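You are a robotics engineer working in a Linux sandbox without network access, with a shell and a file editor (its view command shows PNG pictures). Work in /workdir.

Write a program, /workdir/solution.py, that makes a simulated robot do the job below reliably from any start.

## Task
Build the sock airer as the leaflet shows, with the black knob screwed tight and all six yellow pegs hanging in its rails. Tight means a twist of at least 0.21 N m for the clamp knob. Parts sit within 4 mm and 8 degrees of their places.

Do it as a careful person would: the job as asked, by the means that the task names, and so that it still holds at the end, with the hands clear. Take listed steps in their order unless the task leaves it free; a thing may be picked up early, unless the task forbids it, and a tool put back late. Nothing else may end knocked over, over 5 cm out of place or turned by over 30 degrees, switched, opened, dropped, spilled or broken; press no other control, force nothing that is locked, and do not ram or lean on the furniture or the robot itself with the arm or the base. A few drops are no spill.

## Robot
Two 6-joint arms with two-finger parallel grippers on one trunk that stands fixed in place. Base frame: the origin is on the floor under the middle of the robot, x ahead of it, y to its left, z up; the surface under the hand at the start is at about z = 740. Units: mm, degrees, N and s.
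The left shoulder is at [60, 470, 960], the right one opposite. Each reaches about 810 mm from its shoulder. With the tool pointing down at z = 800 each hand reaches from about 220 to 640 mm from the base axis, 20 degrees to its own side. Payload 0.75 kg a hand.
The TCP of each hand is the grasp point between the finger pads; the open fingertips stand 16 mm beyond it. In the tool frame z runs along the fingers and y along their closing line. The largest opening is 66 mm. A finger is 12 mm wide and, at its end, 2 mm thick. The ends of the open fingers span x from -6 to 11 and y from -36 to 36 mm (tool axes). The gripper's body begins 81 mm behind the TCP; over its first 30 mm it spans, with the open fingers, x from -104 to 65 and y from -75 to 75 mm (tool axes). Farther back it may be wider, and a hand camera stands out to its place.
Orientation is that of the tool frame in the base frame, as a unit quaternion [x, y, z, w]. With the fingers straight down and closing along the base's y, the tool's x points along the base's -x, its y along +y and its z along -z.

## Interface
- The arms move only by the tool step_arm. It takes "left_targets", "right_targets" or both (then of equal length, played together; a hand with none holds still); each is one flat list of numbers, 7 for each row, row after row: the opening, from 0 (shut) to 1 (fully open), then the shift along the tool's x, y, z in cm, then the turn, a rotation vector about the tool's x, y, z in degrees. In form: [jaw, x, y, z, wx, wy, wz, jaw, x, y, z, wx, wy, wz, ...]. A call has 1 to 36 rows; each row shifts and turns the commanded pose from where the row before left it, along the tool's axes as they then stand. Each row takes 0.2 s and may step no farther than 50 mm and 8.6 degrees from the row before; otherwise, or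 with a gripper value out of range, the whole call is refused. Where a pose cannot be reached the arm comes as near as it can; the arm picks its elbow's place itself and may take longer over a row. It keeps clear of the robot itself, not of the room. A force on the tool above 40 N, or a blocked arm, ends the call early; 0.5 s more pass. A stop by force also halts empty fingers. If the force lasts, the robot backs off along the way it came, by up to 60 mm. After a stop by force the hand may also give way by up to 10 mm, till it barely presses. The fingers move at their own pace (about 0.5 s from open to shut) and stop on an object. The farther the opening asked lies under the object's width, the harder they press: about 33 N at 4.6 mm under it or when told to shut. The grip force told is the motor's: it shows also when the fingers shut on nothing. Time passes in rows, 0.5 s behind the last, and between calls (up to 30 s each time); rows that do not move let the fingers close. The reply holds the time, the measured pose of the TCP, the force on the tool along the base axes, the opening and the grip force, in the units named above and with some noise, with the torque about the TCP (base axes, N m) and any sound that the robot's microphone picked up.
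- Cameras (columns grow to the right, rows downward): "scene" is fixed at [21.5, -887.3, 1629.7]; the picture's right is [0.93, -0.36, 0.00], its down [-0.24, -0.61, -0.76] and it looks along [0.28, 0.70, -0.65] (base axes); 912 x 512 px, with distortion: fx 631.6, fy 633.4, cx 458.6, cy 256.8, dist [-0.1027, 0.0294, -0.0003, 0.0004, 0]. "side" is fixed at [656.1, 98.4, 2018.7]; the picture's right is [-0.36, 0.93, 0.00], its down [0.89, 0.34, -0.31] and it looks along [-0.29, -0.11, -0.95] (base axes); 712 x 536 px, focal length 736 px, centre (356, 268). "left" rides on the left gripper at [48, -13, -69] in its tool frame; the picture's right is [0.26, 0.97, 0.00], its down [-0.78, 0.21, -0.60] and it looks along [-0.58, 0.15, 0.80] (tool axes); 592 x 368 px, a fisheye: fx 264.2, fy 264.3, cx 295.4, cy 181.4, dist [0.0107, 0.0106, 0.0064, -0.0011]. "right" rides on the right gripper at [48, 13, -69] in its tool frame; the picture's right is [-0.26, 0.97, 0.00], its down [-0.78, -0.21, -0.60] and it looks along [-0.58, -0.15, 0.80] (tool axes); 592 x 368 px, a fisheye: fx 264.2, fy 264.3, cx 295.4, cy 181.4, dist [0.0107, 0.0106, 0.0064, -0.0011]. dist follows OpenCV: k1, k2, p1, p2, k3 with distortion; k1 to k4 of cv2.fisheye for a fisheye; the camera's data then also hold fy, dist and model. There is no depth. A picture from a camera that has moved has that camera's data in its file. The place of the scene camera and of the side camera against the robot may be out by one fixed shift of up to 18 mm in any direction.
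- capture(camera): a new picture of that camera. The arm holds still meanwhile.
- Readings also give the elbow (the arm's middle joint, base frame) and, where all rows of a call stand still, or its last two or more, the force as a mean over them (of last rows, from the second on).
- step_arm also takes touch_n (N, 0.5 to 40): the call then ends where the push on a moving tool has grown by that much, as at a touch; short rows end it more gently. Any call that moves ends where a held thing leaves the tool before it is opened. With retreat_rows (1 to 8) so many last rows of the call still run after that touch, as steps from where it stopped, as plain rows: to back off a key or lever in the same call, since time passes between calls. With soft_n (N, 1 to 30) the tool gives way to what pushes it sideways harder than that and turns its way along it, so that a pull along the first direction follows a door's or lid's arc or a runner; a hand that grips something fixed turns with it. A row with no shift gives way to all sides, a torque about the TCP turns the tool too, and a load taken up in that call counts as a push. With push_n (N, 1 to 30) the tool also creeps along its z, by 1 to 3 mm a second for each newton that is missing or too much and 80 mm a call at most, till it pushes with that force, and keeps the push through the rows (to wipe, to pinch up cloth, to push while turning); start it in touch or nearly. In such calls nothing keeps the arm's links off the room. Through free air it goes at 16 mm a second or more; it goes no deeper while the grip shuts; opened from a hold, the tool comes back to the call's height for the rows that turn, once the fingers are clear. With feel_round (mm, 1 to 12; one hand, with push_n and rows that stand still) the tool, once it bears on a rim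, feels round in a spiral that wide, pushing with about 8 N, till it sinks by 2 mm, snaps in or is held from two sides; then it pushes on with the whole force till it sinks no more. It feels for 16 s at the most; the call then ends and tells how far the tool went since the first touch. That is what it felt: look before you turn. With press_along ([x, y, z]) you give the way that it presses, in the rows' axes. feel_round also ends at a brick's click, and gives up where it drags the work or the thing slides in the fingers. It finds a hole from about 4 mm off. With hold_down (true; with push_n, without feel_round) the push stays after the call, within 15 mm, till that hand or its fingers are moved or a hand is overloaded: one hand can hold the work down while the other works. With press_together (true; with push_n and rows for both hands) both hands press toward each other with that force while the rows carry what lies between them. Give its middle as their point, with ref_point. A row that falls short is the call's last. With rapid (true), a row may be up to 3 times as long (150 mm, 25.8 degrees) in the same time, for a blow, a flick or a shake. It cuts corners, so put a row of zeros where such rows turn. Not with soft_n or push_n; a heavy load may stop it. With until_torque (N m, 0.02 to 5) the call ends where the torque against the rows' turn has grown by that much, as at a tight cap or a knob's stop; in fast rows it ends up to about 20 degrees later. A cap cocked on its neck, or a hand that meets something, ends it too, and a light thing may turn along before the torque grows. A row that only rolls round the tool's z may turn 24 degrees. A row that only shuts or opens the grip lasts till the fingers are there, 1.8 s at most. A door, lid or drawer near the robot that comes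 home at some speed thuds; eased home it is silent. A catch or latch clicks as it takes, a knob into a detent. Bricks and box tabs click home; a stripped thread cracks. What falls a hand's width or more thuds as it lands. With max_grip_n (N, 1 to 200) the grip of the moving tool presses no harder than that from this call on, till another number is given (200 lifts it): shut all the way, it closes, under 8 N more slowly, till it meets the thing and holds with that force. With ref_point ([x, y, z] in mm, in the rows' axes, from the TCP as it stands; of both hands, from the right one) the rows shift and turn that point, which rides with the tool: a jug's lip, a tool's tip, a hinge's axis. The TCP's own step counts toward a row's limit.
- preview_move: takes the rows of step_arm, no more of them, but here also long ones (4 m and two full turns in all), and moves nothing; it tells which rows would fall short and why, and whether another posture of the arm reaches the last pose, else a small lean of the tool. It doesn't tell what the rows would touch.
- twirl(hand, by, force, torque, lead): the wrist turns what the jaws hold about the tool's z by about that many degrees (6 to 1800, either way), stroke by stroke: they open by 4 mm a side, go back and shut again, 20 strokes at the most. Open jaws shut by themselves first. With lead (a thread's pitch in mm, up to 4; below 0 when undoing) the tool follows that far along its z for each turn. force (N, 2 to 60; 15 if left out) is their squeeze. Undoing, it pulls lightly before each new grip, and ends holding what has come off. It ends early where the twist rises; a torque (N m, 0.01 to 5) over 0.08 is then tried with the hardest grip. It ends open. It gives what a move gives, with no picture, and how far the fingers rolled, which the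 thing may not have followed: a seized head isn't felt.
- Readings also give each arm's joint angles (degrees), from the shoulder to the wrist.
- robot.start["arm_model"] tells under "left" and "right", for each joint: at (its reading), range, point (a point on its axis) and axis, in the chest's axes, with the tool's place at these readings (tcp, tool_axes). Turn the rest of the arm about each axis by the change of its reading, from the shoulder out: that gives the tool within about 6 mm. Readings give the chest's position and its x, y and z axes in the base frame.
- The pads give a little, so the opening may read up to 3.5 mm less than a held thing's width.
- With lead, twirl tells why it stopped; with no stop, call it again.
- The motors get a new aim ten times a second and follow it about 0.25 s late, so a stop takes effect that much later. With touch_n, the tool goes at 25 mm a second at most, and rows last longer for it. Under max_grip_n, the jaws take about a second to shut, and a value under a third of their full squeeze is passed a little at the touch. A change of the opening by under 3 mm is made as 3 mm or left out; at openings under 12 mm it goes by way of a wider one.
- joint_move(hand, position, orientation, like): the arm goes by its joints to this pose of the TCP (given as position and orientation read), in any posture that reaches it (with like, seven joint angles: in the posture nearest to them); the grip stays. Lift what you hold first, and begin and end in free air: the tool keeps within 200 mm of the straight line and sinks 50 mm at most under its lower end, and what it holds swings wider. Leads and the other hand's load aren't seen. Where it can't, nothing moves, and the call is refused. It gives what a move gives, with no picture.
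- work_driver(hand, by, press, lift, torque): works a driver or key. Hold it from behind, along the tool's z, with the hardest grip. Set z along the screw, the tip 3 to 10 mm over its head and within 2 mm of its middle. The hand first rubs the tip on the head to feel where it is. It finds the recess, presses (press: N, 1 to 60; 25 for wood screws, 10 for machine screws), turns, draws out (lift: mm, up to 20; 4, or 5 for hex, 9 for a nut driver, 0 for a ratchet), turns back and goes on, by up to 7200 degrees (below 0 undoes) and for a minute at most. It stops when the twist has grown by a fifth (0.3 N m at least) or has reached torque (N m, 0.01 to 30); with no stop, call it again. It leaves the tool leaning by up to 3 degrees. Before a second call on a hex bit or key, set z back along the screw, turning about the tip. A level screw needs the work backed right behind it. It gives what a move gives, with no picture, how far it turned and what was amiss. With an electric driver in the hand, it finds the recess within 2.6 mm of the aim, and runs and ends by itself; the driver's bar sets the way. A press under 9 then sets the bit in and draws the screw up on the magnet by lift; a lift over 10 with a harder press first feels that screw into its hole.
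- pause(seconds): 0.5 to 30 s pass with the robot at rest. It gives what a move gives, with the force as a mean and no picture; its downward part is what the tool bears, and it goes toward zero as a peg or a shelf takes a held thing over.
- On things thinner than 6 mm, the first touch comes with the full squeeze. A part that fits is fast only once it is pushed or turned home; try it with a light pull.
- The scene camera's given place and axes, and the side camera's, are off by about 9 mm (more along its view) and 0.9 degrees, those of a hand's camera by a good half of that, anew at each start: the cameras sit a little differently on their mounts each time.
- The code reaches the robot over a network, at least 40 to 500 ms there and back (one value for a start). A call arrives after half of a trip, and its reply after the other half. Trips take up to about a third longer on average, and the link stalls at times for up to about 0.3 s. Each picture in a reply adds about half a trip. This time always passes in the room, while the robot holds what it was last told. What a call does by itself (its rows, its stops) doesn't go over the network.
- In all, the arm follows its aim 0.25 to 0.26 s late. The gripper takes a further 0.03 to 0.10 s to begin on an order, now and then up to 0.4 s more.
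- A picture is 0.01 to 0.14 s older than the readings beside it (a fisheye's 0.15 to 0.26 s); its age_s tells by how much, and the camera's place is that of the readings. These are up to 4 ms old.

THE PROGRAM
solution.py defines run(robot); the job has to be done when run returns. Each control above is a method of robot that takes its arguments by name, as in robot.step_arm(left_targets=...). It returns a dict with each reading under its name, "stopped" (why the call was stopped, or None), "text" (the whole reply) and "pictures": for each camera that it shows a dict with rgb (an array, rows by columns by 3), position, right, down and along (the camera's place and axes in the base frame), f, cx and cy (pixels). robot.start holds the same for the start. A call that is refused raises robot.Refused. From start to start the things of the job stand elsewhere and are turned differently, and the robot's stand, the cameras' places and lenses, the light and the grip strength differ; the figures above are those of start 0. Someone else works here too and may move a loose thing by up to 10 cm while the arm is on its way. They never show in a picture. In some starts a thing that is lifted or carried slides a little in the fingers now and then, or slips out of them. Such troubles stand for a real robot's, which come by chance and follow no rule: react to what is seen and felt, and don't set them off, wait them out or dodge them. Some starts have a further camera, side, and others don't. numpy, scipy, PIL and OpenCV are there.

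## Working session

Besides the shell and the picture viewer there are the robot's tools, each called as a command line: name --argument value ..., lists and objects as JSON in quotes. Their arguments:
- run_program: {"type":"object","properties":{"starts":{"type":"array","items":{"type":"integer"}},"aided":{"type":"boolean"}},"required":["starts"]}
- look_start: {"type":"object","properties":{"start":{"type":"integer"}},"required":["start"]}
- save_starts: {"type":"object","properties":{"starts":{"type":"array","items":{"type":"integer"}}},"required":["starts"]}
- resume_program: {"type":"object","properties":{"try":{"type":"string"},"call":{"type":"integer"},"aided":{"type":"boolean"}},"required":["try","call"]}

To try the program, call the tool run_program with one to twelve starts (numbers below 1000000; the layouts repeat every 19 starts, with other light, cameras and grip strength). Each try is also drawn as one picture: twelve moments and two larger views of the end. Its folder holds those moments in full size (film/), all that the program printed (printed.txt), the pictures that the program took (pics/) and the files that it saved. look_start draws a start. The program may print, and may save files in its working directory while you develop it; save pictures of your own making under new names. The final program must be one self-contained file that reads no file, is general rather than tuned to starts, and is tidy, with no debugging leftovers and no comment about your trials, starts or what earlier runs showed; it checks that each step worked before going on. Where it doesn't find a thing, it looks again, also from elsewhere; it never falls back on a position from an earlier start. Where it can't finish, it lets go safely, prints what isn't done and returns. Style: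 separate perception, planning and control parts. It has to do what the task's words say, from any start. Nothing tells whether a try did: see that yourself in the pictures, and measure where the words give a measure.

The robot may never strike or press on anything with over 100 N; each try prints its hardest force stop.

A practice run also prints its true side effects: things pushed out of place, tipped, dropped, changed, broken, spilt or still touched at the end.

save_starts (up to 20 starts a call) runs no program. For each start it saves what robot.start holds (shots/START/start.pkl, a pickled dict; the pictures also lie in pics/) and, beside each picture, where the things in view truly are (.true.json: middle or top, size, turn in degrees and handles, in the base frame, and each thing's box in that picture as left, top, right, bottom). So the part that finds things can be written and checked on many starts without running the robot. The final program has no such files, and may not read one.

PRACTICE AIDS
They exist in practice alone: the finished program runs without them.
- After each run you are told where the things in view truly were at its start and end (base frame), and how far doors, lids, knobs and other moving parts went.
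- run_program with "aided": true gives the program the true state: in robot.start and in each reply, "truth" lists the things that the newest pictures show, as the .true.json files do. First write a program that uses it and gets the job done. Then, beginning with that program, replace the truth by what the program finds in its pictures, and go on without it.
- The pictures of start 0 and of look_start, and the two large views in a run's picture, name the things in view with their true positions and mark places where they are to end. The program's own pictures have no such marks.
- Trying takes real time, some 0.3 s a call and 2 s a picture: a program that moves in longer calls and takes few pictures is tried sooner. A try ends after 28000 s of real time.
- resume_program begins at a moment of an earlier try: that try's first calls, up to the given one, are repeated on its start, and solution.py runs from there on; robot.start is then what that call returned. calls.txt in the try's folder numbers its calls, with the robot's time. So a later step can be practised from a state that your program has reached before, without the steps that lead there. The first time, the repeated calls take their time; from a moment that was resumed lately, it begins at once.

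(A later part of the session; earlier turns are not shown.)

```bash
cd /workdir && cat src/d_watching.py src/e_planning.py src/e_world.py
```

```text
# ======================================================================================
# Perception: taking stock of the table, and close looks at single things
# ======================================================================================

WIDE, NARROW, EXACT = (7, 5, 4, 3, 2, 1.5, 1, 1), (4, 3, 2, 1.5, 1, 1), (2, 1.5, 1)
CLOSE_SPREADS = np.array([1.5, 1.5, 1.2, 0.25, 0.25, 0.25])
SURE, DOUBTFUL = 0.55, 0.33


def still_there(views, things, tower):
    """Those of the things that the pictures show where they were. A rail looks much the same when pushed along."""
    slacks = {thing: freedom(thing, shift(*thing.middle()), [3, 3, 0, 0, 0, 4]) for thing in things}
    supports = adjust(views, slacks, NARROW, screens=tower) if things else {}
    TRACE("still there", [(thing.kind, round(found, 2)) for thing, found in supports.items()])
    return [thing for thing in things if supports[thing] > {"cover": 0.12, "white rail": 0.7, "red rail": 0.7}.get(thing.kind, 0.45)]


def settle_all(views, things, tower):
    """Fits the things on the table and the arms' errors together, twice trying the things' other ways to lie."""
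    lying = [thing for thing in things if not thing.is_askew]
    for _ in range(2):
        adjust(views, {thing: lying_freedom(thing, 5, 5) for thing in lying}, (2.5, 1.5, 1, 1), screens=tower, calibrate=True)
        for thing in lying:
            if thing.kind in KIT:
                thing.support = fit_resting(best_views(views, thing, 6), thing, [other for other in things + tower if other is not thing])


def best_fit(views, thing, guesses, slack, screens=(), schedule=NARROW):
    """Fits a thing from each of some first guesses. Keeps the best pose and returns its support."""
    fits = []
    for rank, pose in enumerate(guesses):
        thing.pose = pose
        support = adjust(views, {thing: slack(thing)}, schedule, screens=screens, view_spreads=STILL)[thing]
        fits.append((support - 0.02 * (rank > 0), thing.pose))
    support, thing.pose = max(fits, key=lambda fit: fit[0])
    return support


def see_loose(view, thing, screens):
    """Fits a loose thing in a close picture and returns the support."""
    def slack(fitted):
        return freedom(fitted, shift(*fitted.middle()), [4, 4, 1.5, 3, 3, 8] if thing.is_askew else [4, 4, 0.5, 0.2, 0.2, 8])

    first = Thing(thing.kind, thing.pose)
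    others = [other for other in screens if other is not thing]
    support = best_fit([view], thing, [first.pose], slack, others, WIDE)
    if support < SURE:
        moves = likely_moves([view], [first], others, shift(*first.middle()), [14, 14, 0, 0, 0, 15])
        is_standing_peg = thing.kind == "peg" and abs(first.pose[2, 2]) > 0.9
        guesses = moves[:2, None] @ first.pose @ turn("z", [-30, 0, 30]) if is_standing_peg else moves @ first.pose
        support = best_fit([view], thing, [thing.pose, *guesses.reshape(-1, 4, 4)], slack, others)
    if "rail" in thing.kind and abs(thing.pose[2, 0]) < 0.1:
        moves = likely_moves([view], [thing], others, thing.pose, [110, 0, 0, 0, 0, 0])
        support = best_fit([view], thing, [thing.pose, *(moves @ thing.pose)], slack, others)
        see_notch([view], thing, others)
    if thing.kind in ("disc", "knob"):
        thing.pose = thing.pose @ turn("z", heading((inverse(thing.pose) @ first.pose)[:3, 0]))
    return support


def see_held(view, load, slide=0):
    """Fits a thing whose pose is given in the tool frame, hides it in the picture and returns the support.

    It may have slid by up to `slide` toward its foot.
    """
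    def slack(fitted):
        return freedom(fitted, pad, [1.5, 0.5, 1.5, 0.7, 3, 1])

    pad, first = view.tool @ shift(*PAD), Thing(load.kind, view.tool @ load.pose)
    held = copy.copy(first)
    support = best_fit([view], held, first.pose @ shift(z=-np.arange(0, slide + 1, 7.0)), slack)
    if support < SURE:
        slips = likely_moves([view], [first], [], pad, [8, 0, 10, 0, 28, 0])
        support = best_fit([view], held, [held.pose, *(slips @ first.pose)], slack)
    before, load.pose = load.pose, inverse(view.tool) @ held.pose
    TRACE("load", load.kind, support, to_twist(inverse(shift(*PAD)) @ load.pose @ inverse(before) @ shift(*PAD)))
    view.hidden |= view.covered_by(held.hulls())
    return support


def shown(view, things, screens):
    """How much of each thing's outline lies open to a view."""
    return np.array([EdgeSamples.of(view, thing, [*things, *screens]).worth.sum() for thing in things])


def fit_tower(views, parts, screens, schedule):
    """Fits the cameras and the parts built so far, and returns each one's support.

    The whole may shift and turn on the table, the post rocks in its socket, and each part may turn about it.
    The round base alone shows too little of how it is turned.
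    """
    base = parts[0]
    socket = base.pose @ shift(z=(POST_SEAT + SOCKET_TOP) / 2)
    turning = 1.0 if len(parts) > 1 else 0.05
    own = {part: freedom(part, part.pose, [0, 0, 0, 0, 0, turning]) for part in parts}
    joined = {part: freedom(part, socket, [1, 1, 0, *[0.7 * (part is not base)] * 2, 2 * turning]) for part in parts}
    return np.array(list(adjust(views, own, schedule, joined, screens, CLOSE_SPREADS).values()))


def stack_of(tower):
    return [tower[index] for index in range(KNOB + 1) if index in tower]


def tower_in_sight(views, tower, screens):
    """For each part of the stack, how much the views can tell of the tower by it."""
    parts = stack_of(tower)
    return sum(shown(view, parts, screens) for view in views) * [4 if "rail" in part.kind else 1 for part in parts]


def see_tower(views, tower, screens, schedule, reach=(12, 24)):
    """Fits the tower and returns the support. If that is poor, it searches so many mm and degrees around."""
    def place(poses):
        for part, pose in zip(parts, poses):
            part.pose = pose

    def fit(poses, widths):
        place(poses)
        support = np.average(fit_tower(views, parts, screens, widths), weights=weights)
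        return support, [part.pose for part in parts], [(view.camera, view.tool) for view in views]

    parts, weights = stack_of(tower), tower_in_sight(views, tower, screens) + 1e-3
    axis = shift(*parts[0].pose[:2, 3], TABLE_Z)
    plans = np.array([part.pose for part in AIRER[:len(parts)]])
    yaws = np.array([heading((part.pose @ inverse(plan))[:3, 0]) for part, plan in zip(parts, plans)])
    shared = yaws[min(len(parts) - 1, KIT.index("white rail"))]
    play = [6] + [1.5] * (len(parts) - 1)
    first = axis @ turn("z", shared + np.clip((yaws - shared + 180) % 360 - 180, np.negative(play), play)) @ plans
    best = fit(first, schedule)
    if best[0] < SURE:
        place(first)
        for view in views:
            view.place()
        moves = likely_moves(views, parts[:5], screens, axis, [reach[0], reach[0], 0, 0, 0, reach[1]])
        other = max((fit(move @ first, NARROW) for move in moves), key=lambda entry: entry[0])
        best = other if other[0] > max(best[0] + 0.06, SURE - 0.1) else best
    support, poses, cameras = best
    place(poses if support > DOUBTFUL else first)
    for view, placing in zip(views, cameras):
        view.camera, view.tool = placing
    for index in tower:
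        if KIT[index] == "peg":
            tower[index].pose = tower[HOLDERS[index]].pose @ within_holder(index)
    return support


def see_detail(view, thing, point, radius, screens):
    """Fits only the edges of a thing near a point. Returns the thing's pose by those, and their support."""
    def slack(fitted):
        return freedom(fitted, pose_of(fitted.pose[:3, :3], point), [1, 1, 0.2, 0.1, 0.1, 1])

    detail = thing.around(point, radius)
    support = best_fit([view], detail, [detail.pose], slack, [other for other in screens if other is not thing])
    return detail.pose, support


def see_lift(views, part, seated, highest, screens):
    """How far above the pose `seated` the pictures show a part, and the support for that."""
    def slack(fitted):
        return freedom(fitted, fitted.pose, spreads)

    spreads, schedule = ([0.4, 0.4, 1.5, 0.7, 0.7, 2], EXACT) if part.kind == "knob" else ([1, 1, 1.5, 1.5, 1.5, 3], NARROW)
    guesses = list(seated @ shift(z=np.arange(0, highest + 5, 4.0)))
    if part.kind == "red rail" and highest:
        guesses += list(seated @ shift(z=9) @ turn("z", [-6, -3, 3, 6]))
    support = best_fit(views, part, guesses, slack, screens, schedule)
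    return (inverse(seated) @ part.pose)[2, 3], support


def colour_share(views, thing, screens):
    """How much of the thing's open surface the pictures show in its colour."""
    points = carry(thing.pose, thing.shape.cloud(3.0, -99, -2))
    own = [COLOURS.index(name) for name in thing.shape.looks() + ("wood",) * (thing.kind == "peg")]
    hits = [np.zeros(3)]
    for view in views:
        cells = view.cells(view.project(points))
        hidden = [blocked(view.camera[:3, 3], points, other, 0.5) for other in screens if other is not thing]
        hits.append(np.isin(view.labels[cells], own)[~np.any([view.hidden[cells], *hidden], 0)])
    return np.concatenate(hits).mean()


# ======================================================================================
# Planning: room for the arm, and paths
# ======================================================================================

PATH_ROOM = 16.0
TRAVEL_PER_DEGREE = np.array([9, 9, 7, 3.5, 3.5, 2.2])


def box_points(low, high, step):
    """Points on the surface of a box, at most `step` apart."""
    axes = [np.linspace(a, b, int(np.ceil((b - a) / step)) + 1) for a, b in zip(low, high)]
    grid = np.stack(np.meshgrid(*axes), -1).reshape(-1, 3)
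    return grid[((grid == low) | (grid == high)).any(1)]


@functools.cache
def gripper_spheres(side, opening):
    """Centres and radii of spheres that cover a gripper, in the tool frame."""
    pieces = []
    for back in (0, 5, 10, 16, 23, 31, 41, 52, 66, 82):
        taper, outer = min(back, 52), 37 if back > 45 else 2 + 0.433 * back
        cut = box_points((-1.5 - 0.352 * taper, opening / 2 + 0.095 * back, 16 - back),
                         (9 + 0.2 * taper, opening / 2 + outer, 16 - back), 6 + back / 4)
        pieces += [(cut * [1, s, 1], min(2 + back / 7, 8)) for s in (1, -1)]
    camera_y = -13 if side == "left" else 13
    pieces += [(box_points((-28, -63, -113), (28, 63, -93), 22), 18),
               (box_points((-92, -18, -118), (-45, 18, -93), 22), 18),
               (box_points((42, camera_y - 10, -100), (56, camera_y + 10, -76), 22), 18),
               (np.outer([-135, -165, -200], Z), 46)]
    return np.concatenate([c for c, _ in pieces]), np.concatenate([np.full(len(c), r) for c, r in pieces])


class Obstacles:
    """Everything that the arm has to keep off. `daring` is taken off the spare room between the gripper and the kit."""

    def __init__(self, things, ground, daring):
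        self.things, self.ground, self.daring = list(things), ground, daring

    def plus(self, *things):
        return Obstacles([*self.things, *things], self.ground, self.daring)

    def without(self, *things):
        return Obstacles([thing for thing in self.things if thing not in things], self.ground, self.daring)

    def clearance(self, centres, radii):
        """For each set of spheres (... x n x 3), the least gap to an obstacle, up to PATH_ROOM."""
        points = centres.reshape(-1, 3)
        reach = np.broadcast_to(radii + PATH_ROOM, centres.shape[:-1]).ravel()
        free = np.minimum(self.ground.distance(points), reach)
        x, y, z = points.T.copy()
        for thing in self.things:
            corners = carry(thing.pose, thing.shape.corners)
            middle, half = (corners.max(0) + corners.min(0)) / 2, np.ptp(corners, axis=0) / 2
            near = np.nonzero(z - reach < middle[2] + half[2])[0]
            near = near[np.abs(y[near] - middle[1]) < half[1] + reach[near]]
            near = near[np.abs(x[near] - middle[0]) < half[0] + reach[near]]
            allowance = self.daring * (thing.kind != "cover") * np.minimum((reach[near] - PATH_ROOM) / 10, 1)
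            free[near] = np.minimum(free[near], thing.distance(points[near]) + allowance)
        return (free.reshape(centres.shape[:-1]) - radii).min(-1)


class FloorRoom:
    """A map of how far each place on the table is from its edges and from what stands on or over it."""

    def __init__(self, obstacles):
        self.step, self.origin = obstacles.ground.step, obstacles.ground.origin
        free = (obstacles.ground.table & ~ndimage.binary_dilation(obstacles.ground.heights, iterations=4)).astype(np.uint8)
        for hull in (hull for thing in obstacles.things for hull in thing.hulls()):
            cells = np.round((hull[:, :2] - self.origin) / self.step).astype(np.int32)
            cv2.fillConvexPoly(free, cv2.convexHull(cells[:, ::-1].copy()), 0)
        self.room = (ndimage.distance_transform_edt(np.pad(free, 1))[1:-1, 1:-1] - 0.5) * self.step

    def at(self, points):
        cells = (points[..., :2] - self.origin) / self.step
        return ndimage.map_coordinates(self.room, cells.reshape(-1, 2).T, order=1).reshape(cells.shape[:-1])

    def places(self, least, stride):
        """Places with at least that much room, on every `stride`-th cell."""
        return self.origin + np.argwhere(self.room[::stride, ::stride] >= least) * stride * self.step


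class Body:
    """Spheres that cover an arm's forearm, its gripper and the thing that it holds."""

    def __init__(self, model, opening, load=None):
        self.model = model
        self.centres, self.radii = gripper_spheres(model.side, round(opening))
        if load is not None:
            points = carry(load.pose, load.shape.edges[::2, 0])
            self.centres = np.concatenate([self.centres, points])
            self.radii = np.append(self.radii, np.full(len(points), 2.0))

    def spheres(self, joints):
        elbow, _, tool = self.model.frames(np.nan_to_num(joints))
        forearm = carry(elbow, np.outer(np.linspace(60, FOREARM, 7), X))
        return np.concatenate([carry(tool, self.centres), forearm], -2), np.append(self.radii, np.full(7, 42.0))

    def clearance(self, obstacles, joints):
        return obstacles.clearance(*self.spheres(joints))


def travel(a, b):
    """Roughly how far the gripper moves between two sets of joint angles."""
    return length((b - a) * TRAVEL_PER_DEGREE)


def plan_path(body, obstacles, start, goal):
    """Joint angles at the corners of a clear path, or None. Near its ends it may be tighter."""
    ends = np.array([start, goal])
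    end_room = body.clearance(obstacles, ends)
    end_spheres = body.spheres(ends)[0][:, :-7:10]

    def are_clear(joints, room):
        centres, radii = body.spheres(joints)
        away = length(centres[:, None, :-7:10] - end_spheres).mean(-1)
        needed = np.minimum((end_room - 1.5 + away * room / 60).min(-1), room - 0.5)
        return obstacles.clearance(centres, radii) >= needed

    @functools.cache
    def is_joined(a, b, room):
        steps = np.linspace(nodes[a], nodes[b], int(travel(nodes[a], nodes[b]) / 9) + 2)
        return are_clear(steps[2::5], room).all() and are_clear(steps, room).all()

    def search(room):
        queue, reached = [(0.0, 0.0, [0])], set()
        for _ in range(1500):
            if not queue:
                break
            _, so_far, route = heapq.heappop(queue)
            node = route[-1]
            if node in reached or (node and not is_joined(route[-2], node, room)):
                continue
            if node == 1:
                return nodes[route]
            reached.add(node)
            costs = so_far + travel(nodes[node], nodes) + 40
            for other, outlook in enumerate(costs + 1.3 * travel(nodes, goal)):
                if other not in reached:
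                    heapq.heappush(queue, (outlook, costs[other], route + [other]))
        return None

    if end_room[1] < end_room[0]:
        path = plan_path(body, obstacles, goal, start)
        return None if path is None else path[::-1]
    rng, tools = np.random.default_rng(0), body.model.tool(ends)
    rises = [body.model.joints(shift(z=[30, 70, 130]) @ tool) for tool in tools]
    folds = [end + np.outer([4, 10, 20], fold) for end in ends for fold in ([0, -1, 0, 0, 0, 0], [0, -1.5, 1.2, 0, 0, 0])]
    nodes, fresh = ends, np.concatenate(rises + folds)
    for room, spread in ((PATH_ROOM, 8), (PATH_ROOM, 16), (PATH_ROOM, 28), (11, 12), (11, 20), (7, 12), (7, 30), (7, 20)):
        fresh = fresh[joint_margin(fresh) > 0]
        nodes = np.concatenate([nodes, fresh[are_clear(fresh, room)]])
        path = search(room)
        if path is not None:
            return path
        along = np.clip(rng.uniform(-0.3, 1.3, (30, 1)), 0, 1)
        between = start + (goal - start) * along + spread * (rng.normal(size=(30, 6)) * [0.6, 0.6, 1, 1, 1, 1.5] - [0, 0.6, 0, 0, 0, 0])
        beside = [body.model.joints(shift(*(5 * spread * (rng.normal(size=(15, 3)) + 0.7 * Z)).T) @ tool) for tool in tools]
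        fresh = np.concatenate([between, *beside])
    return None


def straight_path(model, start, goal, step=10.0):
    """Joint angles along the straight way between two poses of the tool."""
    twist = to_twist(inverse(start) @ goal)
    count = int(max(length(twist[:3]), 4 * length(twist[3:])) / step) + 1
    return model.joints(np.array([start @ from_twist(twist * k / count) for k in range(1, count + 1)]))


class Seat:
    """The place of the airer's part number `index`, fixed to the part that takes it."""

    def __init__(self, index, anchor, relative):
        self.index, self.kind, self.anchor, self.relative = index, KIT[index], anchor, relative

    def pose(self, lift=0.0):
        return self.anchor.pose @ self.relative @ shift(z=lift)


class World:
    """What is known of the table: its ground, the things that are not in a hand, and what is built.

    `tower` maps numbers of the airer's parts to things; `site` is where its base is to stand.
    `foreign` is the ground as it was when the whole kit was first found: nothing that it shows is a part.
    """

    def __init__(self, things, ground):
        self.things, self.ground, self.foreign = things, ground, None
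        self.tower, self.site, self.is_tight, self.daring = {}, None, False, 0.0

    def obstacles(self):
        return Obstacles(self.things, self.ground, self.daring)

    def foreseen(self, index):
        """The obstacles, apart from loose parts, when that part's turn has come."""
        return self.obstacles().without(*self.loose()).plus(*[self.planned(k) for k in self.open_places() if k < index])

    def overhead(self, index):
        """The same for fetching that part, with room for the rails to swing as the knob is tightened."""
        yaws = (4, -11) if index > KNOB and not self.is_tight else ()
        return self.foreseen(index).plus(*[Thing(kind, self.planned(KIT.index(kind)).pose @ turn("z", yaw))
                                           for kind in PEG_HOLES for yaw in yaws])

    def loose(self, *kinds):
        return [thing for thing in self.things if thing.kind in (kinds or KIT) and thing not in self.tower.values()]

    def missing(self, kinds):
        return list((collections.Counter(kinds) - collections.Counter(thing.kind for thing in self.things)).elements())

    def open_places(self, *kinds):
        return [index for index, kind in enumerate(KIT) if index not in self.tower and kind in (kinds or KIT)]

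    def planned(self, index):
        """A part of the airer where it is going to be."""
        return Thing(KIT[index], (self.tower[0].pose if self.tower else self.site) @ AIRER[index].pose)

    def seats(self, index):
        """The seats of a part, one for each way round that it can go."""
        holder, ways = HOLDERS[index], symmetries(KIT[index])
        anchor = self.tower.get(holder) or self.planned(holder)
        return [Seat(index, anchor, within_holder(index) @ way) for way in ways[::len(ways) // 8 or 1]]

    def add(self, thing, seat):
        """Counts a thing as built in."""
        thing.pose = seat.anchor.pose @ within_holder(seat.index)
        self.tower[seat.index] = thing


KNOB_HOME = 4.5


def is_home(kind, lift):
    """Whether a part that far above its seat is as deep in as it goes without turning."""
    return lift < {"red rail": 5.5, "knob": 16, "peg": 20}.get(kind, 8)


def find_tower(views, world):
    """Fits the tower anew; if it is not near its old place, its base is looked for everywhere."""
    def fit(reach):
        best = sorted(views, key=lambda view: -tower_in_sight([view], world.tower, []).sum())[:6]
        return see_tower(best, world.tower, world.loose(), WIDE, reach)

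    if fit((12, 24)) < 0.5:
        for base in find_things(views, ["base"], []):
            moved = shift(*(base.pose - world.tower[0].pose)[:2, 3])
            for part in world.tower.values():
                part.pose = moved @ part.pose
            fit((3, 90))
    near = [view for view in views if tower_in_sight([view], world.tower, []).sum() > 100]
    fit_tower(near, stack_of(world.tower), world.loose(), NARROW)


def see_in_seat(views, world, index):
    """The part that the pictures show in or just above a seat, and its lift; (None, inf) if there is none."""
    known = world.tower.get(index)
    seated = known.pose if known else world.seats(index)[0].pose()
    screens, fits = [other for other in world.tower.values() if other is not known], []
    views = best_views(views, Thing(KIT[index], seated), 4, screens)
    for highest, doubt in ((0, 0), (ENTRY[KIT[index]], 0.08)):
        part = Thing(KIT[index], seated)
        lift, support = see_lift(views, part, seated, highest, screens)
        fits.append((support + colour_share(views, part, screens) / 2 - doubt, part, lift))
        TRACE("in seat", index, lift, support, colour_share(views, part, screens))
    merit, part, lift = max(fits, key=lambda fit: fit[0])
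    return (part, lift) if merit > 0.62 else (None, np.inf)


def check_seats(views, world):
    """Counts as built what the pictures show at home in its seat. A part that is stuck above its seat counts as loose."""
    def check(index):
        part, lift = see_in_seat(views, world, index)
        if part:
            loose[:] = [other for other in loose if other.kind != part.kind or length(other.middle() - part.middle()) > 20]
        if part and is_home(part.kind, lift):
            world.tower.setdefault(index, Thing(part.kind, part.pose @ shift(z=-lift)))
        else:
            world.tower.pop(index, None)
            stuck.extend([part] if part else [])
        if index == KNOB and lift > KNOB_HOME:
            world.is_tight = False
        return index in world.tower

    loose, stuck = [thing for thing in world.things if thing not in world.tower.values() and thing.lowest() < TABLE_Z + 60], []
    any(check(index) for index in range(min(len(stack_of(world.tower)), KNOB), 0, -1))
    for index in range(KNOB + 1, len(KIT)):
        if HOLDERS[index] in world.tower:
            check(index)
        else:
            world.tower.pop(index, None)
    world.things = [*world.tower.values(), *loose]
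    return stuck


def look_for_fallen(views, world):
    """Looks on and against other things for the parts that are missing, or that fit poorly as lying on the table."""
    for thing in [thing for thing in world.loose() if thing.kind != "base" and thing.support < 0.6]:
        world.things.remove(thing)
        other = find_fallen(views, thing.kind, world.things, world.foreign)
        world.things.append(other if other and other.support > thing.support + 0.07 else thing)
    for kind in world.missing(KIT[1:]):
        world.things += filter(None, [find_fallen(views, kind, world.things, world.foreign)])


def survey(views, world):
    """Brings what is known of the table up to date with pictures of all of it."""
    label_colours(views)
    stuck = []
    if world.tower:
        find_tower(views, world)
        stuck = check_seats(views, world)
        for view in views:
            view.place()
    if len(world.tower) == 1 and not stuck:
        world.tower = {}
    tower = [*world.tower.values(), *stuck]
    world.things = tower + still_there(views, [thing for thing in world.things if thing not in tower], tower)
    world.things += find_things(views, world.missing(KIT + FURNISHINGS), world.things, tower[1:], world.foreign)
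    world.things += find_things(views, world.missing(KIT), world.things, world.things, world.foreign)
    settle_all(views, [thing for thing in world.things if thing not in tower], tower)
    if world.foreign:
        look_for_fallen(views, world)
    world.ground = world.foreign if world.foreign and not world.missing(KIT + FURNISHINGS) else Ground(views, world.things)
    if not world.foreign and not world.missing(KIT):
        world.foreign = world.ground
    TRACE("stock", sorted(world.tower), world.missing(KIT + FURNISHINGS), [(t.kind, t.middle().round().tolist(), round(heading(t.pose[:3, 0])), round(float(t.pose[2, 2]), 1)) for t in world.loose()])
```

```bash
cd /workdir && cat src/f_grasps.py src/g_control.py
```

```text
# ======================================================================================
# Planning: grasps, moves, and the site to build on
# ======================================================================================

Grasp = collections.namedtuple("Grasp", "pose width opening")
Move = collections.namedtuple("Move", "cost side thing grasp goal")

BACK_OFF, TABLE_RISE = 45.0, 30.0
TABLE_WEIGHT, SEAT_WEIGHT, RELAY_COST, DEAD_END = 0.5, 1.5, 3.0, 60.0

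# For each kind: the points where the pads may go, the turns that bring y onto a closing direction, and the widths there.
RAIL_GRIPS = ([(x, 0, 9) for x in (28, -28, 40, -40)], [*turn("z", [0, 180]), *ON_SIDE @ turn("z", [0, 180])], (25, 25, 18, 18))
GRIPS = {
    "base": ([(0, 0, 36)], SQUARE, 32),
    "post": ([(0, 0, 125), (0, 0, 95), (0, 0, 65)], SQUARE, 18),
    "hub": ([(0, 0, 8)], SQUARE, 54),
    "white rail": RAIL_GRIPS,
    "red rail": RAIL_GRIPS,
    "disc": ([(0, 0, 7.5)], ROUND, 49.5),
    "knob": ([(0, 0, 13)], ROUND, 31),
    "peg": ([(0, 0, 58)], SQUARE, (18, 20)),
}
# How far above its seat a part is brought.
RISE = {"base": 0, "post": 48, "hub": 64, "white rail": 52, "red rail": 52, "disc": 34, "knob": 22, "peg": 62}
# The tilts of the tool for seating a part; the camera has to see the foot of one that goes into a hole.
SEATING_TILTS = {"post": (-15, 0), "peg": (-30, 7.5)}


@functools.cache
def grasps_of(kind):
    """Tool poses in the thing's frame, their tilts, how much each is disliked, and the widths."""
    points, closings, widths = GRIPS[kind]
    ways, grasps = zip(closings, np.resize(widths, len(closings))), []
    for (rank, point), (closing, width), tilt in itertools.product(enumerate(points), ways, np.arange(-180, 180, 7.5)):
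        pose = shift(*point) @ closing @ POINTING_DOWN @ turn("y", tilt) @ shift(*-PAD)
        pose = pose @ shift(z=-2.0 * (kind in ("post", "peg") and abs(tilt) > 30))
        lowest = carry(pose, np.array(finger_section(16, 0, 0, 0)))[:, 2].min()
        dislike = 0.4 * (rank // 2 if "rail" in kind else rank)
        grasps.append((shift(z=max(0, 2.5 - lowest)) @ pose, tilt, dislike, width))
    return [np.array(column) for column in zip(*grasps)]


def make_grasp(kind, index):
    poses, _, _, widths = grasps_of(kind)
    return Grasp(poses[index], widths[index], min(widths.max() + 13, 66))


def rise_of(thing):
    """How far a thing has to be lifted to come free."""
    return TABLE_RISE if thing.lowest() < TABLE_Z + 3 else RISE[thing.kind]


def strain(model, tools, rise):
    """How awkward it is for an arm to work at tool poses and above them; inf where it cannot."""
    joints = model.joints(np.array([tools, shift(z=rise) @ tools, tools @ shift(z=-BACK_OFF)]))
    margin = joint_margin(joints).min(0)
    excess = [(75 - joints[..., 2].min(0)) / 14, (joints[0, ..., 2] - 115) / 14, (np.abs(joints[0, ..., 3]) - 25) / 25,
              angle_between(tools[..., :3, 2], -Z) / 25]
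    camera_on_top = tools[..., 2, 0] > 0.05
    cost = (np.maximum(excess, 0) ** 2).sum(0) + 8 / (np.abs(margin) + 3) + 0.6 * camera_on_top
    return np.where((margin > 1) & (np.abs(joints - joints[0]).max((0, -1)) < 40), cost, np.inf)


def handling_costs(model, thing, obstacles, rise, allowed=True):
    """For each grasp, the cost of taking or leaving the thing where it is; inf where impossible."""
    tools = thing.pose_in_grip() @ grasps_of(thing.kind)[0]
    costs = np.where(allowed, strain(model, tools, rise), np.inf)
    able = np.isfinite(costs)
    if able.any():
        tools = tools[able]
        stations = [shift(z=rise * k) @ tools for k in (0, 0.3, 0.6, 1)] + [tools @ shift(z=-BACK_OFF * k) for k in (0.4, 1)]
        grasp = make_grasp(thing.kind, 0)
        room = Body(model, grasp.opening).clearance(obstacles.plus(thing), model.joints(np.array(stations)))
        lowest = room.min(0)
        if thing.lowest() < TABLE_Z + 3:  # The fingers must not meet a neighbour as they close.
            centres, radii = gripper_spheres(model.side, round(grasp.width))
            lowest = np.minimum(lowest, obstacles.clearance(carry(tools, centres[radii < 10]), radii[radii < 10]))
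        costs[able] += np.where(lowest > 0, 10 / (np.abs(lowest) + 2) + 8 / (np.abs(room[[3, 5]].min(0)) + 2), np.inf)
    return costs


def taking_costs(models, thing, obstacles):
    """The cost of taking the thing, for each arm and grasp."""
    others, dislike = obstacles.without(thing), grasps_of(thing.kind)[2]
    return np.array([TABLE_WEIGHT * handling_costs(models[side], thing, others, rise_of(thing)) + dislike for side in SIDES])


def fit_for_seating(kind):
    """Which grasps of a part will do for seating it."""
    low, high = SEATING_TILTS.get(kind, (-60, 60))
    poses, tilts, _, _ = grasps_of(kind)
    return (low <= tilts) & (tilts <= high) & (np.abs(poses[:, 2, 1]) < 0.1)


def seating_costs(models, seats, obstacles):
    """The cost of seating a part, for each seat, arm and grasp."""
    kind = seats[0].kind
    slant = np.maximum(np.abs(grasps_of(kind)[1]) - 22.5, 0) * (kind != "peg")
    costs = [[handling_costs(models[side], Thing(kind, seat.pose()), obstacles, RISE[kind], fit_for_seating(kind)) for side in SIDES]
             for seat in seats]
    return SEAT_WEIGHT * np.array(costs) + (slant / 5) ** 2


def cheapest(costs, thing, goals):
    """The move that belongs to the least of costs given for each goal, arm and grasp."""
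    goal, side, grasp = np.unravel_index(costs.argmin(), costs.shape)
    return Move(costs.min(), SIDES[side], thing, make_grasp(thing.kind, grasp), goals[goal])


def free_places(thing, obstacles, rests, count):
    """Up to `count` poses of the thing on free parts of the table, and how crowded or unsteady each is."""
    room, rng, draws = FloorRoom(obstacles), np.random.default_rng(0), 25000
    spots = rng.choice(np.append(room.places(20, 1), [room.origin], 0), draws)
    poses = shift(*spots.T) @ turn("z", rng.uniform(0, 360, draws)) @ rng.choice(rests, draws)
    gaps = room.at(carry(poses, thing.shape.edges[::len(thing.shape.edges) // 30, 0])).min(1)
    free = np.nonzero(gaps > 10)[0][:count]
    is_tall = np.ptp(carry(poses[free], thing.shape.corners)[..., 2], axis=1) > 100
    is_tipped = (poses[free, 2, 2] < 0.9) & (thing.kind != "post")
    return poses[free], 40 / np.minimum(gaps[free], 45) + 12 * is_tall + 3 * is_tipped


def rough_costs(model, places, grasps, *surroundings):
    """Costs of handling a thing on the table that mind only the wrist's room, for each set of obstacles, place and grasp."""
    costs = np.full((len(surroundings), len(places), len(grasps)), np.inf, np.float32)
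    wrists = carry(places, carry(grasps, Z[None] * -WRIST_TO_TCP)[:, 0]) - SHOULDERS[model.side]
    closing, pointing = (places[:, 2, :3] @ grasps[:, :3, axis].T for axis in (1, 2))
    pairs = np.argwhere((np.abs(closing) < 0.2) & (pointing < -0.35) & (length(wrists) < 610))
    for place, grasp in (chunk.T for chunk in np.array_split(pairs, len(pairs) // 5000 + 1) if len(chunk)):
        tools = places[place] @ grasps[grasp]
        strains = TABLE_WEIGHT * strain(model, tools, TABLE_RISE)
        for row, obstacles in zip(costs, surroundings):
            room = obstacles.clearance(carry(tools, np.outer([-110, -160, -210], Z)), np.full(3, 48.0))
            row[place, grasp] = np.where(room > 0, strains, np.inf)
    return costs


def best_relay(models, thing, seating, now, later):
    """The best way to put the thing down elsewhere, given the costs of seating it and the obstacles then.

    It may take up to two more such moves before the thing can be seated.
    """
    taking = taking_costs(models, thing, now)
    now, later = now.without(thing), later.without(thing)
    grasps, _, dislike, _ = grasps_of(thing.kind)
    rests = resting_poses(thing.kind)[:3 if thing.kind == "post" or thing.pose[2, 2] < 0.9 else 1]
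    if thing.pose[2, 2] < -0.9 and thing.lowest() < TABLE_Z + 3:
        rests.append(shift(*-thing.middle()[:2]) @ thing.pose)
    places, awkwardness = free_places(thing, now.plus(*later.things), rests, 500000 // len(grasps))
    best = Move(np.inf, None, thing, None, None)
    if not len(places) or np.isinf(taking).all():
        return best
    rough = np.stack([rough_costs(models[side], places, grasps, now, later) for side in SIDES], 2)
    onward = seating + dislike
    for _ in range(2):
        from_place = (rough[1] + onward).min((1, 2)) + awkwardness
        onward = np.minimum(seating, (rough[0] + from_place[:, None, None]).min(0) + 2 * RELAY_COST) + dislike
    onward = np.where(taking < 9, seating + dislike, onward)

    def total(putting, retaking):
        rest = np.minimum((retaking + onward).min((-1, -2)), DEAD_END + np.minimum(putting.min(-1), 9).sum(-1))
        return taking + putting + rest[..., None, None] + RELAY_COST

    outlook = total(*rough).min((1, 2)) + awkwardness
    for tried in range(100):
        if outlook.min() + tried / 8 >= best.cost:
            break
        k = outlook.argmin()
        exact = [[handling_costs(models[side], Thing(thing.kind, places[k]), obstacles, TABLE_RISE, np.isfinite(costs[k, s]))
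                  for s, side in enumerate(SIDES)] for obstacles, costs in zip((now, later), rough)]
        move = cheapest(total(*TABLE_WEIGHT * np.array(exact))[None] + awkwardness[k], thing, places[[k]])
        best = move if move.cost < best.cost else best
        outlook += np.exp(-length(places[:, :2, 3] - places[k, :2, 3]) / 15) / 2
        outlook[k] = np.inf
    return best


def place_for_load(model, load, opening, obstacles):
    """A free place where an arm can put down what it holds, however it holds it; None if there is none."""
    places, awkwardness = free_places(load, obstacles, resting_poses(load.kind)[:3], 5000)
    costs = rough_costs(model, places, inverse(load.pose)[None], obstacles)[0, :, 0] + awkwardness
    for k in np.argsort(costs)[:min(200, np.isfinite(costs).sum())]:
        tool = places[k] @ inverse(load.pose)
        stations = np.array([tool, shift(z=TABLE_RISE) @ tool, tool @ shift(z=-BACK_OFF)])
        if Body(model, opening).clearance(obstacles, model.joints(stations)).min() > 0:
            return places[k]
    return None


def random_attitudes(rng, count, most_tilt):
    """Attitudes of the tool that point more or less down."""
    azimuths, tilts, rolls = rng.uniform(0, [360, most_tilt, 360], (count, 3)).T
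    return turn("z", azimuths) @ turn("y", tilts) @ turn("z", rolls) @ POINTING_DOWN


def useful_pushes(models, thing, others):
    """Pushes after which the thing could be gripped: the cost of that, where the fingertips start, and how far they go."""
    outline, room = carry(thing.pose, thing.shape.edges[::4, 0]) + 5 * Z, FloorRoom(others)
    middle = np.append(thing.middle()[:2], min(thing.middle()[2], thing.lowest() + 9))
    for way, reach in itertools.product(turn("z", np.arange(0, 360, 15))[:, :3, 0], (30, 55, 90)):
        gaps = others.clearance(outline + np.linspace(0, reach, 8)[:, None, None] * way, np.zeros(len(outline)))
        if gaps.min() > np.clip(gaps[0], -2, 3) - 1 and room.at(outline + reach * way).min() > 5:
            moved = Thing(thing.kind, shift(*reach * way[:2], TABLE_Z - thing.lowest()) @ thing.pose)
            behind = middle - np.outer(np.arange(0, 150, 2), way)
            yield taking_costs(models, moved, others).min(), behind[(thing.distance(behind) > 8).argmax()], (reach + 6) * way


def best_shove(models, thing, obstacles):
    """The arm, and the first and last pose of its shut fingers, to push a thing to a freer place; None if there is no way."""
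    others = obstacles.without(thing)
    attitudes = random_attitudes(np.random.default_rng(0), 1500, 75) @ shift(-PAD[0], 0, -16)
    pushes = sorted((push for push in useful_pushes(models, thing, others) if np.isfinite(push[0])), key=lambda push: push[0])
    for (_, tip, push), (side, model) in itertools.product(pushes, models.items()):
        starts = shift(*tip) @ attitudes
        costs = strain(model, starts, 0) + strain(model, shift(*push) @ starts, 0)
        for back, share in ((0, 0), (0, 1), (0, 0.5), (BACK_OFF, 0), (BACK_OFF / 2, 0), (BACK_OFF, 1)):
            able = np.isfinite(costs)
            joints = model.joints(shift(*share * push) @ starts[able] @ shift(z=-back))
            costs[able] += np.where(Body(model, 0).clearance(others if share else obstacles, joints) > 1, 0, np.inf)
        if np.isfinite(costs).any():
            return side, starts[costs.argmin()], shift(*push) @ starts[costs.argmin()]
    return None


def places_to_look_from(models, point, obstacles):
    """Arms and joint angles that show a point closely from up to three sides."""
    rng, chosen = np.random.default_rng(0), []
    tools = shift(*point) @ random_attitudes(rng, 400, 45) @ shift(25, 0, -rng.uniform(90, 150, 400))
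    for side, model in models.items():
        costs = strain(model, tools, 0)
        able = np.nonzero(costs < 12)[0]
        clear = Body(model, 66).clearance(obstacles, model.joints(tools[able])) > 12 if len(able) else []
        chosen += [(costs[k], side, model.joints(tools[k])) for k in able[clear]]
    looks, sights = [], []
    for _, side, joints in sorted(chosen, key=lambda entry: entry[0]):
        sight = models[side].camera(joints)[:3, 3] - point
        if len(looks) < 3 and all(angle_between(sight, other) > 30 for other in sights):
            looks.append((side, joints))
            sights.append(sight)
    return looks


def pair_up(models, things, seatings, obstacles):
    """Shares the things among the seats. Gives for each pair the cost of the direct move, the thing and the seat."""
    takings = [taking_costs(models, thing, obstacles) for thing in things]
    costs = np.array([[min((taking + seating).min(), DEAD_END + min(taking.min(), 9)) for seating in seatings] for taking in takings])
    return [(costs[row, column], things[row], column) for row, column in zip(*linear_sum_assignment(costs))]


def way_of_base(start, goal):
    """Poses of the base as it slides straight from one pose to another."""
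    steps = np.linspace(0, 1, int(gap(start, goal)[0] / 20) + 2)
    yaw = heading((inverse(start) @ goal)[:3, 0])
    return shift(*np.outer(steps, goal[:3, 3] - start[:3, 3]).T) @ start @ turn("z", steps * yaw)


def best_slide(models, base, site, obstacles):
    """The best arm and grasp to slide the base to the site."""
    goals = np.array([goal for goal in site @ symmetries("base") if gap(base.pose, goal)[1] < 80])
    others = obstacles.without(base)
    costs = [[np.mean([handling_costs(models[side], Thing("base", pose), others, 0) for pose in way_of_base(base.pose, goal)], 0)
              + gap(base.pose, goal)[1] / 30 for side in SIDES] for goal in goals]
    return cheapest(np.array(costs), base, goals)


def lies_in_way(thing, places):
    """Whether the base would touch the thing, for each way (... x n x 2) that its middle may take."""
    outline = carry(thing.pose, thing.shape.edges[::3, 0])[:, :2]
    return length(places[..., None, :] - outline).min((-1, -2)) < BASE_RADIUS + 8


def rank_sites(models, base, loose, fixed):
    """Poses for the base, the best first: all seats are easy to reach, and little has to be cleared away."""
    room, start = FloorRoom(fixed), base.pose[:2, 3]
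    places = room.places(BASE_RADIUS + 4, 2)
    places = np.concatenate([[start], places[length(places - start) < 260]])
    ways = start + (places - start)[:, None] * np.linspace(0, 1, 12)[:, None]
    is_open = room.at(ways).min(1) >= min(BASE_RADIUS + 4, room.at(start) - 2)
    places, ways = places[is_open], ways[is_open]
    costs = length(places - start) / 60 + 6 / (room.at(places) - BASE_RADIUS + 1).clip(2)
    costs += sum(lies_in_way(thing, ways) * RELAY_COST * (1 + thing.shape.radius / 100) for thing in loose)
    sites = shift(*places.T, TABLE_Z)[:, None] @ turn("z", np.arange(0, 180, 15))
    costs = costs[:, None]
    for part in AIRER[1:]:
        grasps, tilts, dislike, _ = grasps_of(part.kind)
        grasps = grasps[np.isin(tilts, (0,) if part.kind == "knob" else (0, -15, -30, -45)) & (dislike == 0) & fit_for_seating(part.kind)]
        tools = part.pose @ grasps[::1 + 2 * (len(grasps) > 50)]
        middle = np.mean([thing.middle() for thing in loose if thing.kind == part.kind] or [base.middle()], 0)
        handover = RELAY_COST * (6 if part.shape.radius > 60 else 1)
        strains = {side: np.stack([strain(models[side], sites[:, k, None] @ tools, RISE[part.kind]).min(1) for k in range(12)], 1)
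                   for side in SIDES}
        costs = costs + np.min([SEAT_WEIGHT * strains[side] + handover * (length((middle - SHOULDERS[side])[:2]) > 640)
                                for side in SIDES], 0).clip(0, DEAD_END)
    return sites.reshape(-1, 4, 4)[np.argsort(costs.ravel())]


# ======================================================================================
# Control: one arm
# ======================================================================================

TAP = 0.65  # Degrees by which the shoulder leads when it presses lightly.


class Trouble(Exception):
    """A step did not go as planned, and the table has to be looked over again."""


class Rethink(Exception):
    """A step was broken off because things are known to be other than planned."""


class Arm:
    """Sends an arm its rows, keeps track of the commanded pose and makes up for the joints' lag."""

    def __init__(self, robot, side):
        self.robot, self.side, self.model = robot, side, ArmModel(side)
        self.jaw = 1.0
        self.load = self.grasp = self.origin = None
        self.drift = np.eye(4)
        self.lag_found = np.zeros((2, 6))
        self.rising = np.full(6, 0.5)
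        self.read(robot.start)
        self.first_picture = robot.start["pictures"][side]
        self.camera_mount = inverse(self.reading) @ camera_pose(self.first_picture)
        self.take_over(self.joints)

    def read(self, reply):
        """Takes the readings from a reply; the tool's pose refines the rounded joint angles."""
        self.reading = pose_of(Rotation.from_quat(reply[self.side + "_orientation"]).as_matrix(), reply[self.side + "_position"])
        angles = np.delete(reply[self.side + "_joint angles"], 2) * (MIRROR if self.side == "left" else 1)
        here, *moved = link_frames(SHOULDERS[self.side], angles + np.eye(7, 6, -1) * 0.03)[2]
        misfit, *slopes = to_twist(inverse(here) @ np.array([self.reading, *moved])) / np.repeat([0.15, 0.08], 3)
        slopes = np.array(slopes)
        self.joints = angles + 0.03 * np.linalg.solve(slopes @ slopes.T + np.eye(6), slopes @ misfit)
        self.opening = reply[self.side + "_width"]
        self.force = np.array(reply[self.side + "_ft_force"])
        self.torque = np.array(reply[self.side + "_torque"])
        return reply

    def tool(self):
        """Where the tool is, with the drift from the model that the last picture showed."""
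        return self.drift @ self.model.tool(self.joints)

    def take_over(self, command):
        """Sets the commanded pose anew, so that the rows to come start from a known one."""
        pose = link_frames(SHOULDERS[self.side], command)[2]
        self.read(self.robot.joint_move(hand=self.side, position=pose[:3, 3].tolist(),
                                        orientation=Rotation.from_matrix(pose[:3, :3]).as_quat().tolist()))
        self.command = command

    def relax(self):
        """Commands the arm to stay where it is, pressing on nothing."""
        self.rising[:] = 0.5
        self.take_over(self.joints + self.lags(self.joints, 0.5))

    def lags(self, joints, rising):
        """How far each joint's command must lead it; `rising` is 1 as its angle rises, 0 as it falls."""
        reach = length(link_frames(np.zeros(3), joints)[1][:2, 3])
        down, up = self.lag_found + [[-0.15, 0.1 - 0.0056 * reach, -0.7, -0.2, -0.4, -0.2],
                                     [0.15, 0.7 - 0.0021 * reach, 0.3, 0.2, 0.15, 0.2]]
        return down + (up - down) * rising

    def play(self, commands, **options):
        """Plays joint commands, one for each row. Returns why they were stopped, or None."""
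        for first in range(0, len(commands), 36):
            chunk = np.array([self.command, *commands[first:first + 36]])
            poses = link_frames(SHOULDERS[self.side], chunk)[2]
            steps = to_twist(inverse(poses[:-1]) @ poses[1:]) * [0.1, 0.1, 0.1, 1, 1, 1]
            rows = np.insert(steps, 0, self.jaw, axis=1).round(6).ravel().tolist()
            reply = self.read(self.robot.step_arm(**{self.side + "_targets": rows}, **options))
            self.command = chunk[-1]
            if reply["stopped"] or "push_n" in options:
                self.relax()
            self.check_hold()
            if reply["stopped"]:
                return reply["stopped"]
        return None

    def check_hold(self):
        """Tells by the opening whether the load is gone, or has slid till the fingers caught a thinner part of it."""
        if self.load and self.opening < 4:
            kind, self.load = self.load.kind, None
            raise Trouble(f"the {kind} has slipped out of the fingers")
        if self.load and self.opening < self.grasp.width - 5:
            self.grasp = self.grasp._replace(width=self.opening)
            raise Trouble(f"the {self.load.kind} has slid in the fingers")

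    def follow(self, path, pace=35.0, learn=True, **options):
        """Moves through the joint angles of a path, by at most `pace` mm a row, easing in at its end.

        What the joints fall short by is added to their lags; `learn` may also name single joints for that.
        """
        corners = np.array([self.joints, *path])
        if joint_margin(corners[1:]).min() < -6:
            raise Trouble("a pose is out of reach")
        passed = np.append(0, np.cumsum(travel(corners[:-1], corners[1:]) + 1e-6))
        marks, step = [passed[-1]], min(pace, 3.0)
        while marks[0] > step:
            marks.insert(0, marks[0] - step)
            step = min(pace, 1.8 * step)
        marks = np.union1d(marks, passed[1:]) if len(path) < 6 else np.array(marks)
        wanted = np.stack([np.interp(marks, passed, column) for column in corners.T], 1)
        commands, turned = [self.command], self.joints.copy()
        for joints in wanted:
            moved = np.abs(joints - turned) > 0.04
            self.rising = np.where(moved, joints > turned, self.rising)
            turned = np.where(moved, joints, turned)
            commands += small_steps(commands[-1], joints + self.lags(joints, self.rising))
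        stopped = self.play(commands[1:], **options)
        if not stopped and self.force[2] < 22:
            short = 0.8 * learn * np.clip(corners[-1] - self.joints, -0.8, 0.8)
            self.lag_found = np.clip(self.lag_found + short * [self.rising == 0, self.rising == 1], -1.1, 1.1)
        return stopped

    def glide(self, *goals, pace=8.0, **options):
        """Moves the tool along straight lines through the poses."""
        poses = inverse(self.drift) @ np.array([self.tool(), *goals])
        return self.follow(np.concatenate([straight_path(self.model, a, b) for a, b in zip(poses, poses[1:])]), pace, **options)

    def approach(self, start, goal):
        """Comes to the goal by way of `start`, with every joint taking a run-up from one side.

        The same approach falls short in the same way, so a second one is more exact than the first.
        """
        first, last = self.model.joints(inverse(self.drift) @ np.array([start, goal]))
        run_up = np.where(first - last > -0.2, 1, -1) * np.maximum(np.abs(first - last), 0.6)
        return self.follow([last + run_up, last], 8.0)

    def swings(self, point):
        """For each base axis, the turns of waist, shoulder and wrist pitch that move a point of the tool 1 mm along it.

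        Also the turns that roll the tool by a degree and leave that point in place.
        """
        used = np.eye(6)[[0, 1, 4, 5]]
        here, *moved = carry(self.model.tool(self.joints + [0 * used[0], *used]), point[None])[:, 0]
        swings = np.linalg.solve(np.array(moved[:3]) - here, used[:3])
        return swings, used[3] - (moved[3] - here) @ swings

    def tap(self, joints, ease):
        """Presses down lightly with the shoulder, aims the other joints at some angles, and tells whether the hand sank.

        Waist and wrist are too soft to drag anything; with `ease` the shoulder lets up first, so that they can follow.
        """
        is_shoulder, before = np.arange(6) == 1, self.joints[1]
        self.rising = np.where(is_shoulder, 1.0, 0.5)
        pressing = np.where(is_shoulder, before + TAP, joints) + self.lags(joints, self.rising)
        eased = np.where(is_shoulder, before + self.lags(joints, 0.3), pressing)
        unhindered(self.play([eased] * (3 if ease else 0) + [pressing] * 2))
        return self.joints[1] - before > TAP / 3.5

    def roll(self, angle, pace, **options):
        """Turns the last joint alone to an angle, by `pace` degrees a row."""
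        goal = np.append(self.command[:5], angle)
        return self.play(np.linspace(self.command, goal, int(abs(angle - self.command[5]) / pace) + 2)[1:], **options)

    def set_opening(self, opening, **options):
        self.jaw = float(np.clip(opening / 66, 0, 1))
        self.play([self.command] * 2, **options)

    def look(self):
        picture = self.robot.capture(camera=self.side)["pictures"][self.side]
        joints = solve_joints(SHOULDERS[self.side], camera_pose(picture) @ inverse(self.camera_mount))
        return View(picture, self.model, joints, self.opening)

    def imagine(self, joints):
        """A view that tells what would be in sight at other joint angles."""
        view = View(self.first_picture, self.model, joints, self.opening)
        if self.load:
            view.hidden |= view.covered_by(Thing(self.load.kind, view.tool @ self.load.pose).hulls())
        return view


def camera_pose(picture):
    axes = np.array([picture["right"], picture["down"], picture["along"]]).T
    return pose_of(Rotation.from_matrix(axes).as_matrix(), picture["position"])


def small_steps(start, goal):
    """Joint commands from one to another, close enough together for single rows."""
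    distance, angle = gap(*link_frames(np.zeros(3), np.array([start, goal]))[2])
    return list(np.linspace(start, goal, int(max(distance / 42, angle / 7.5)) + 2)[1:])
```

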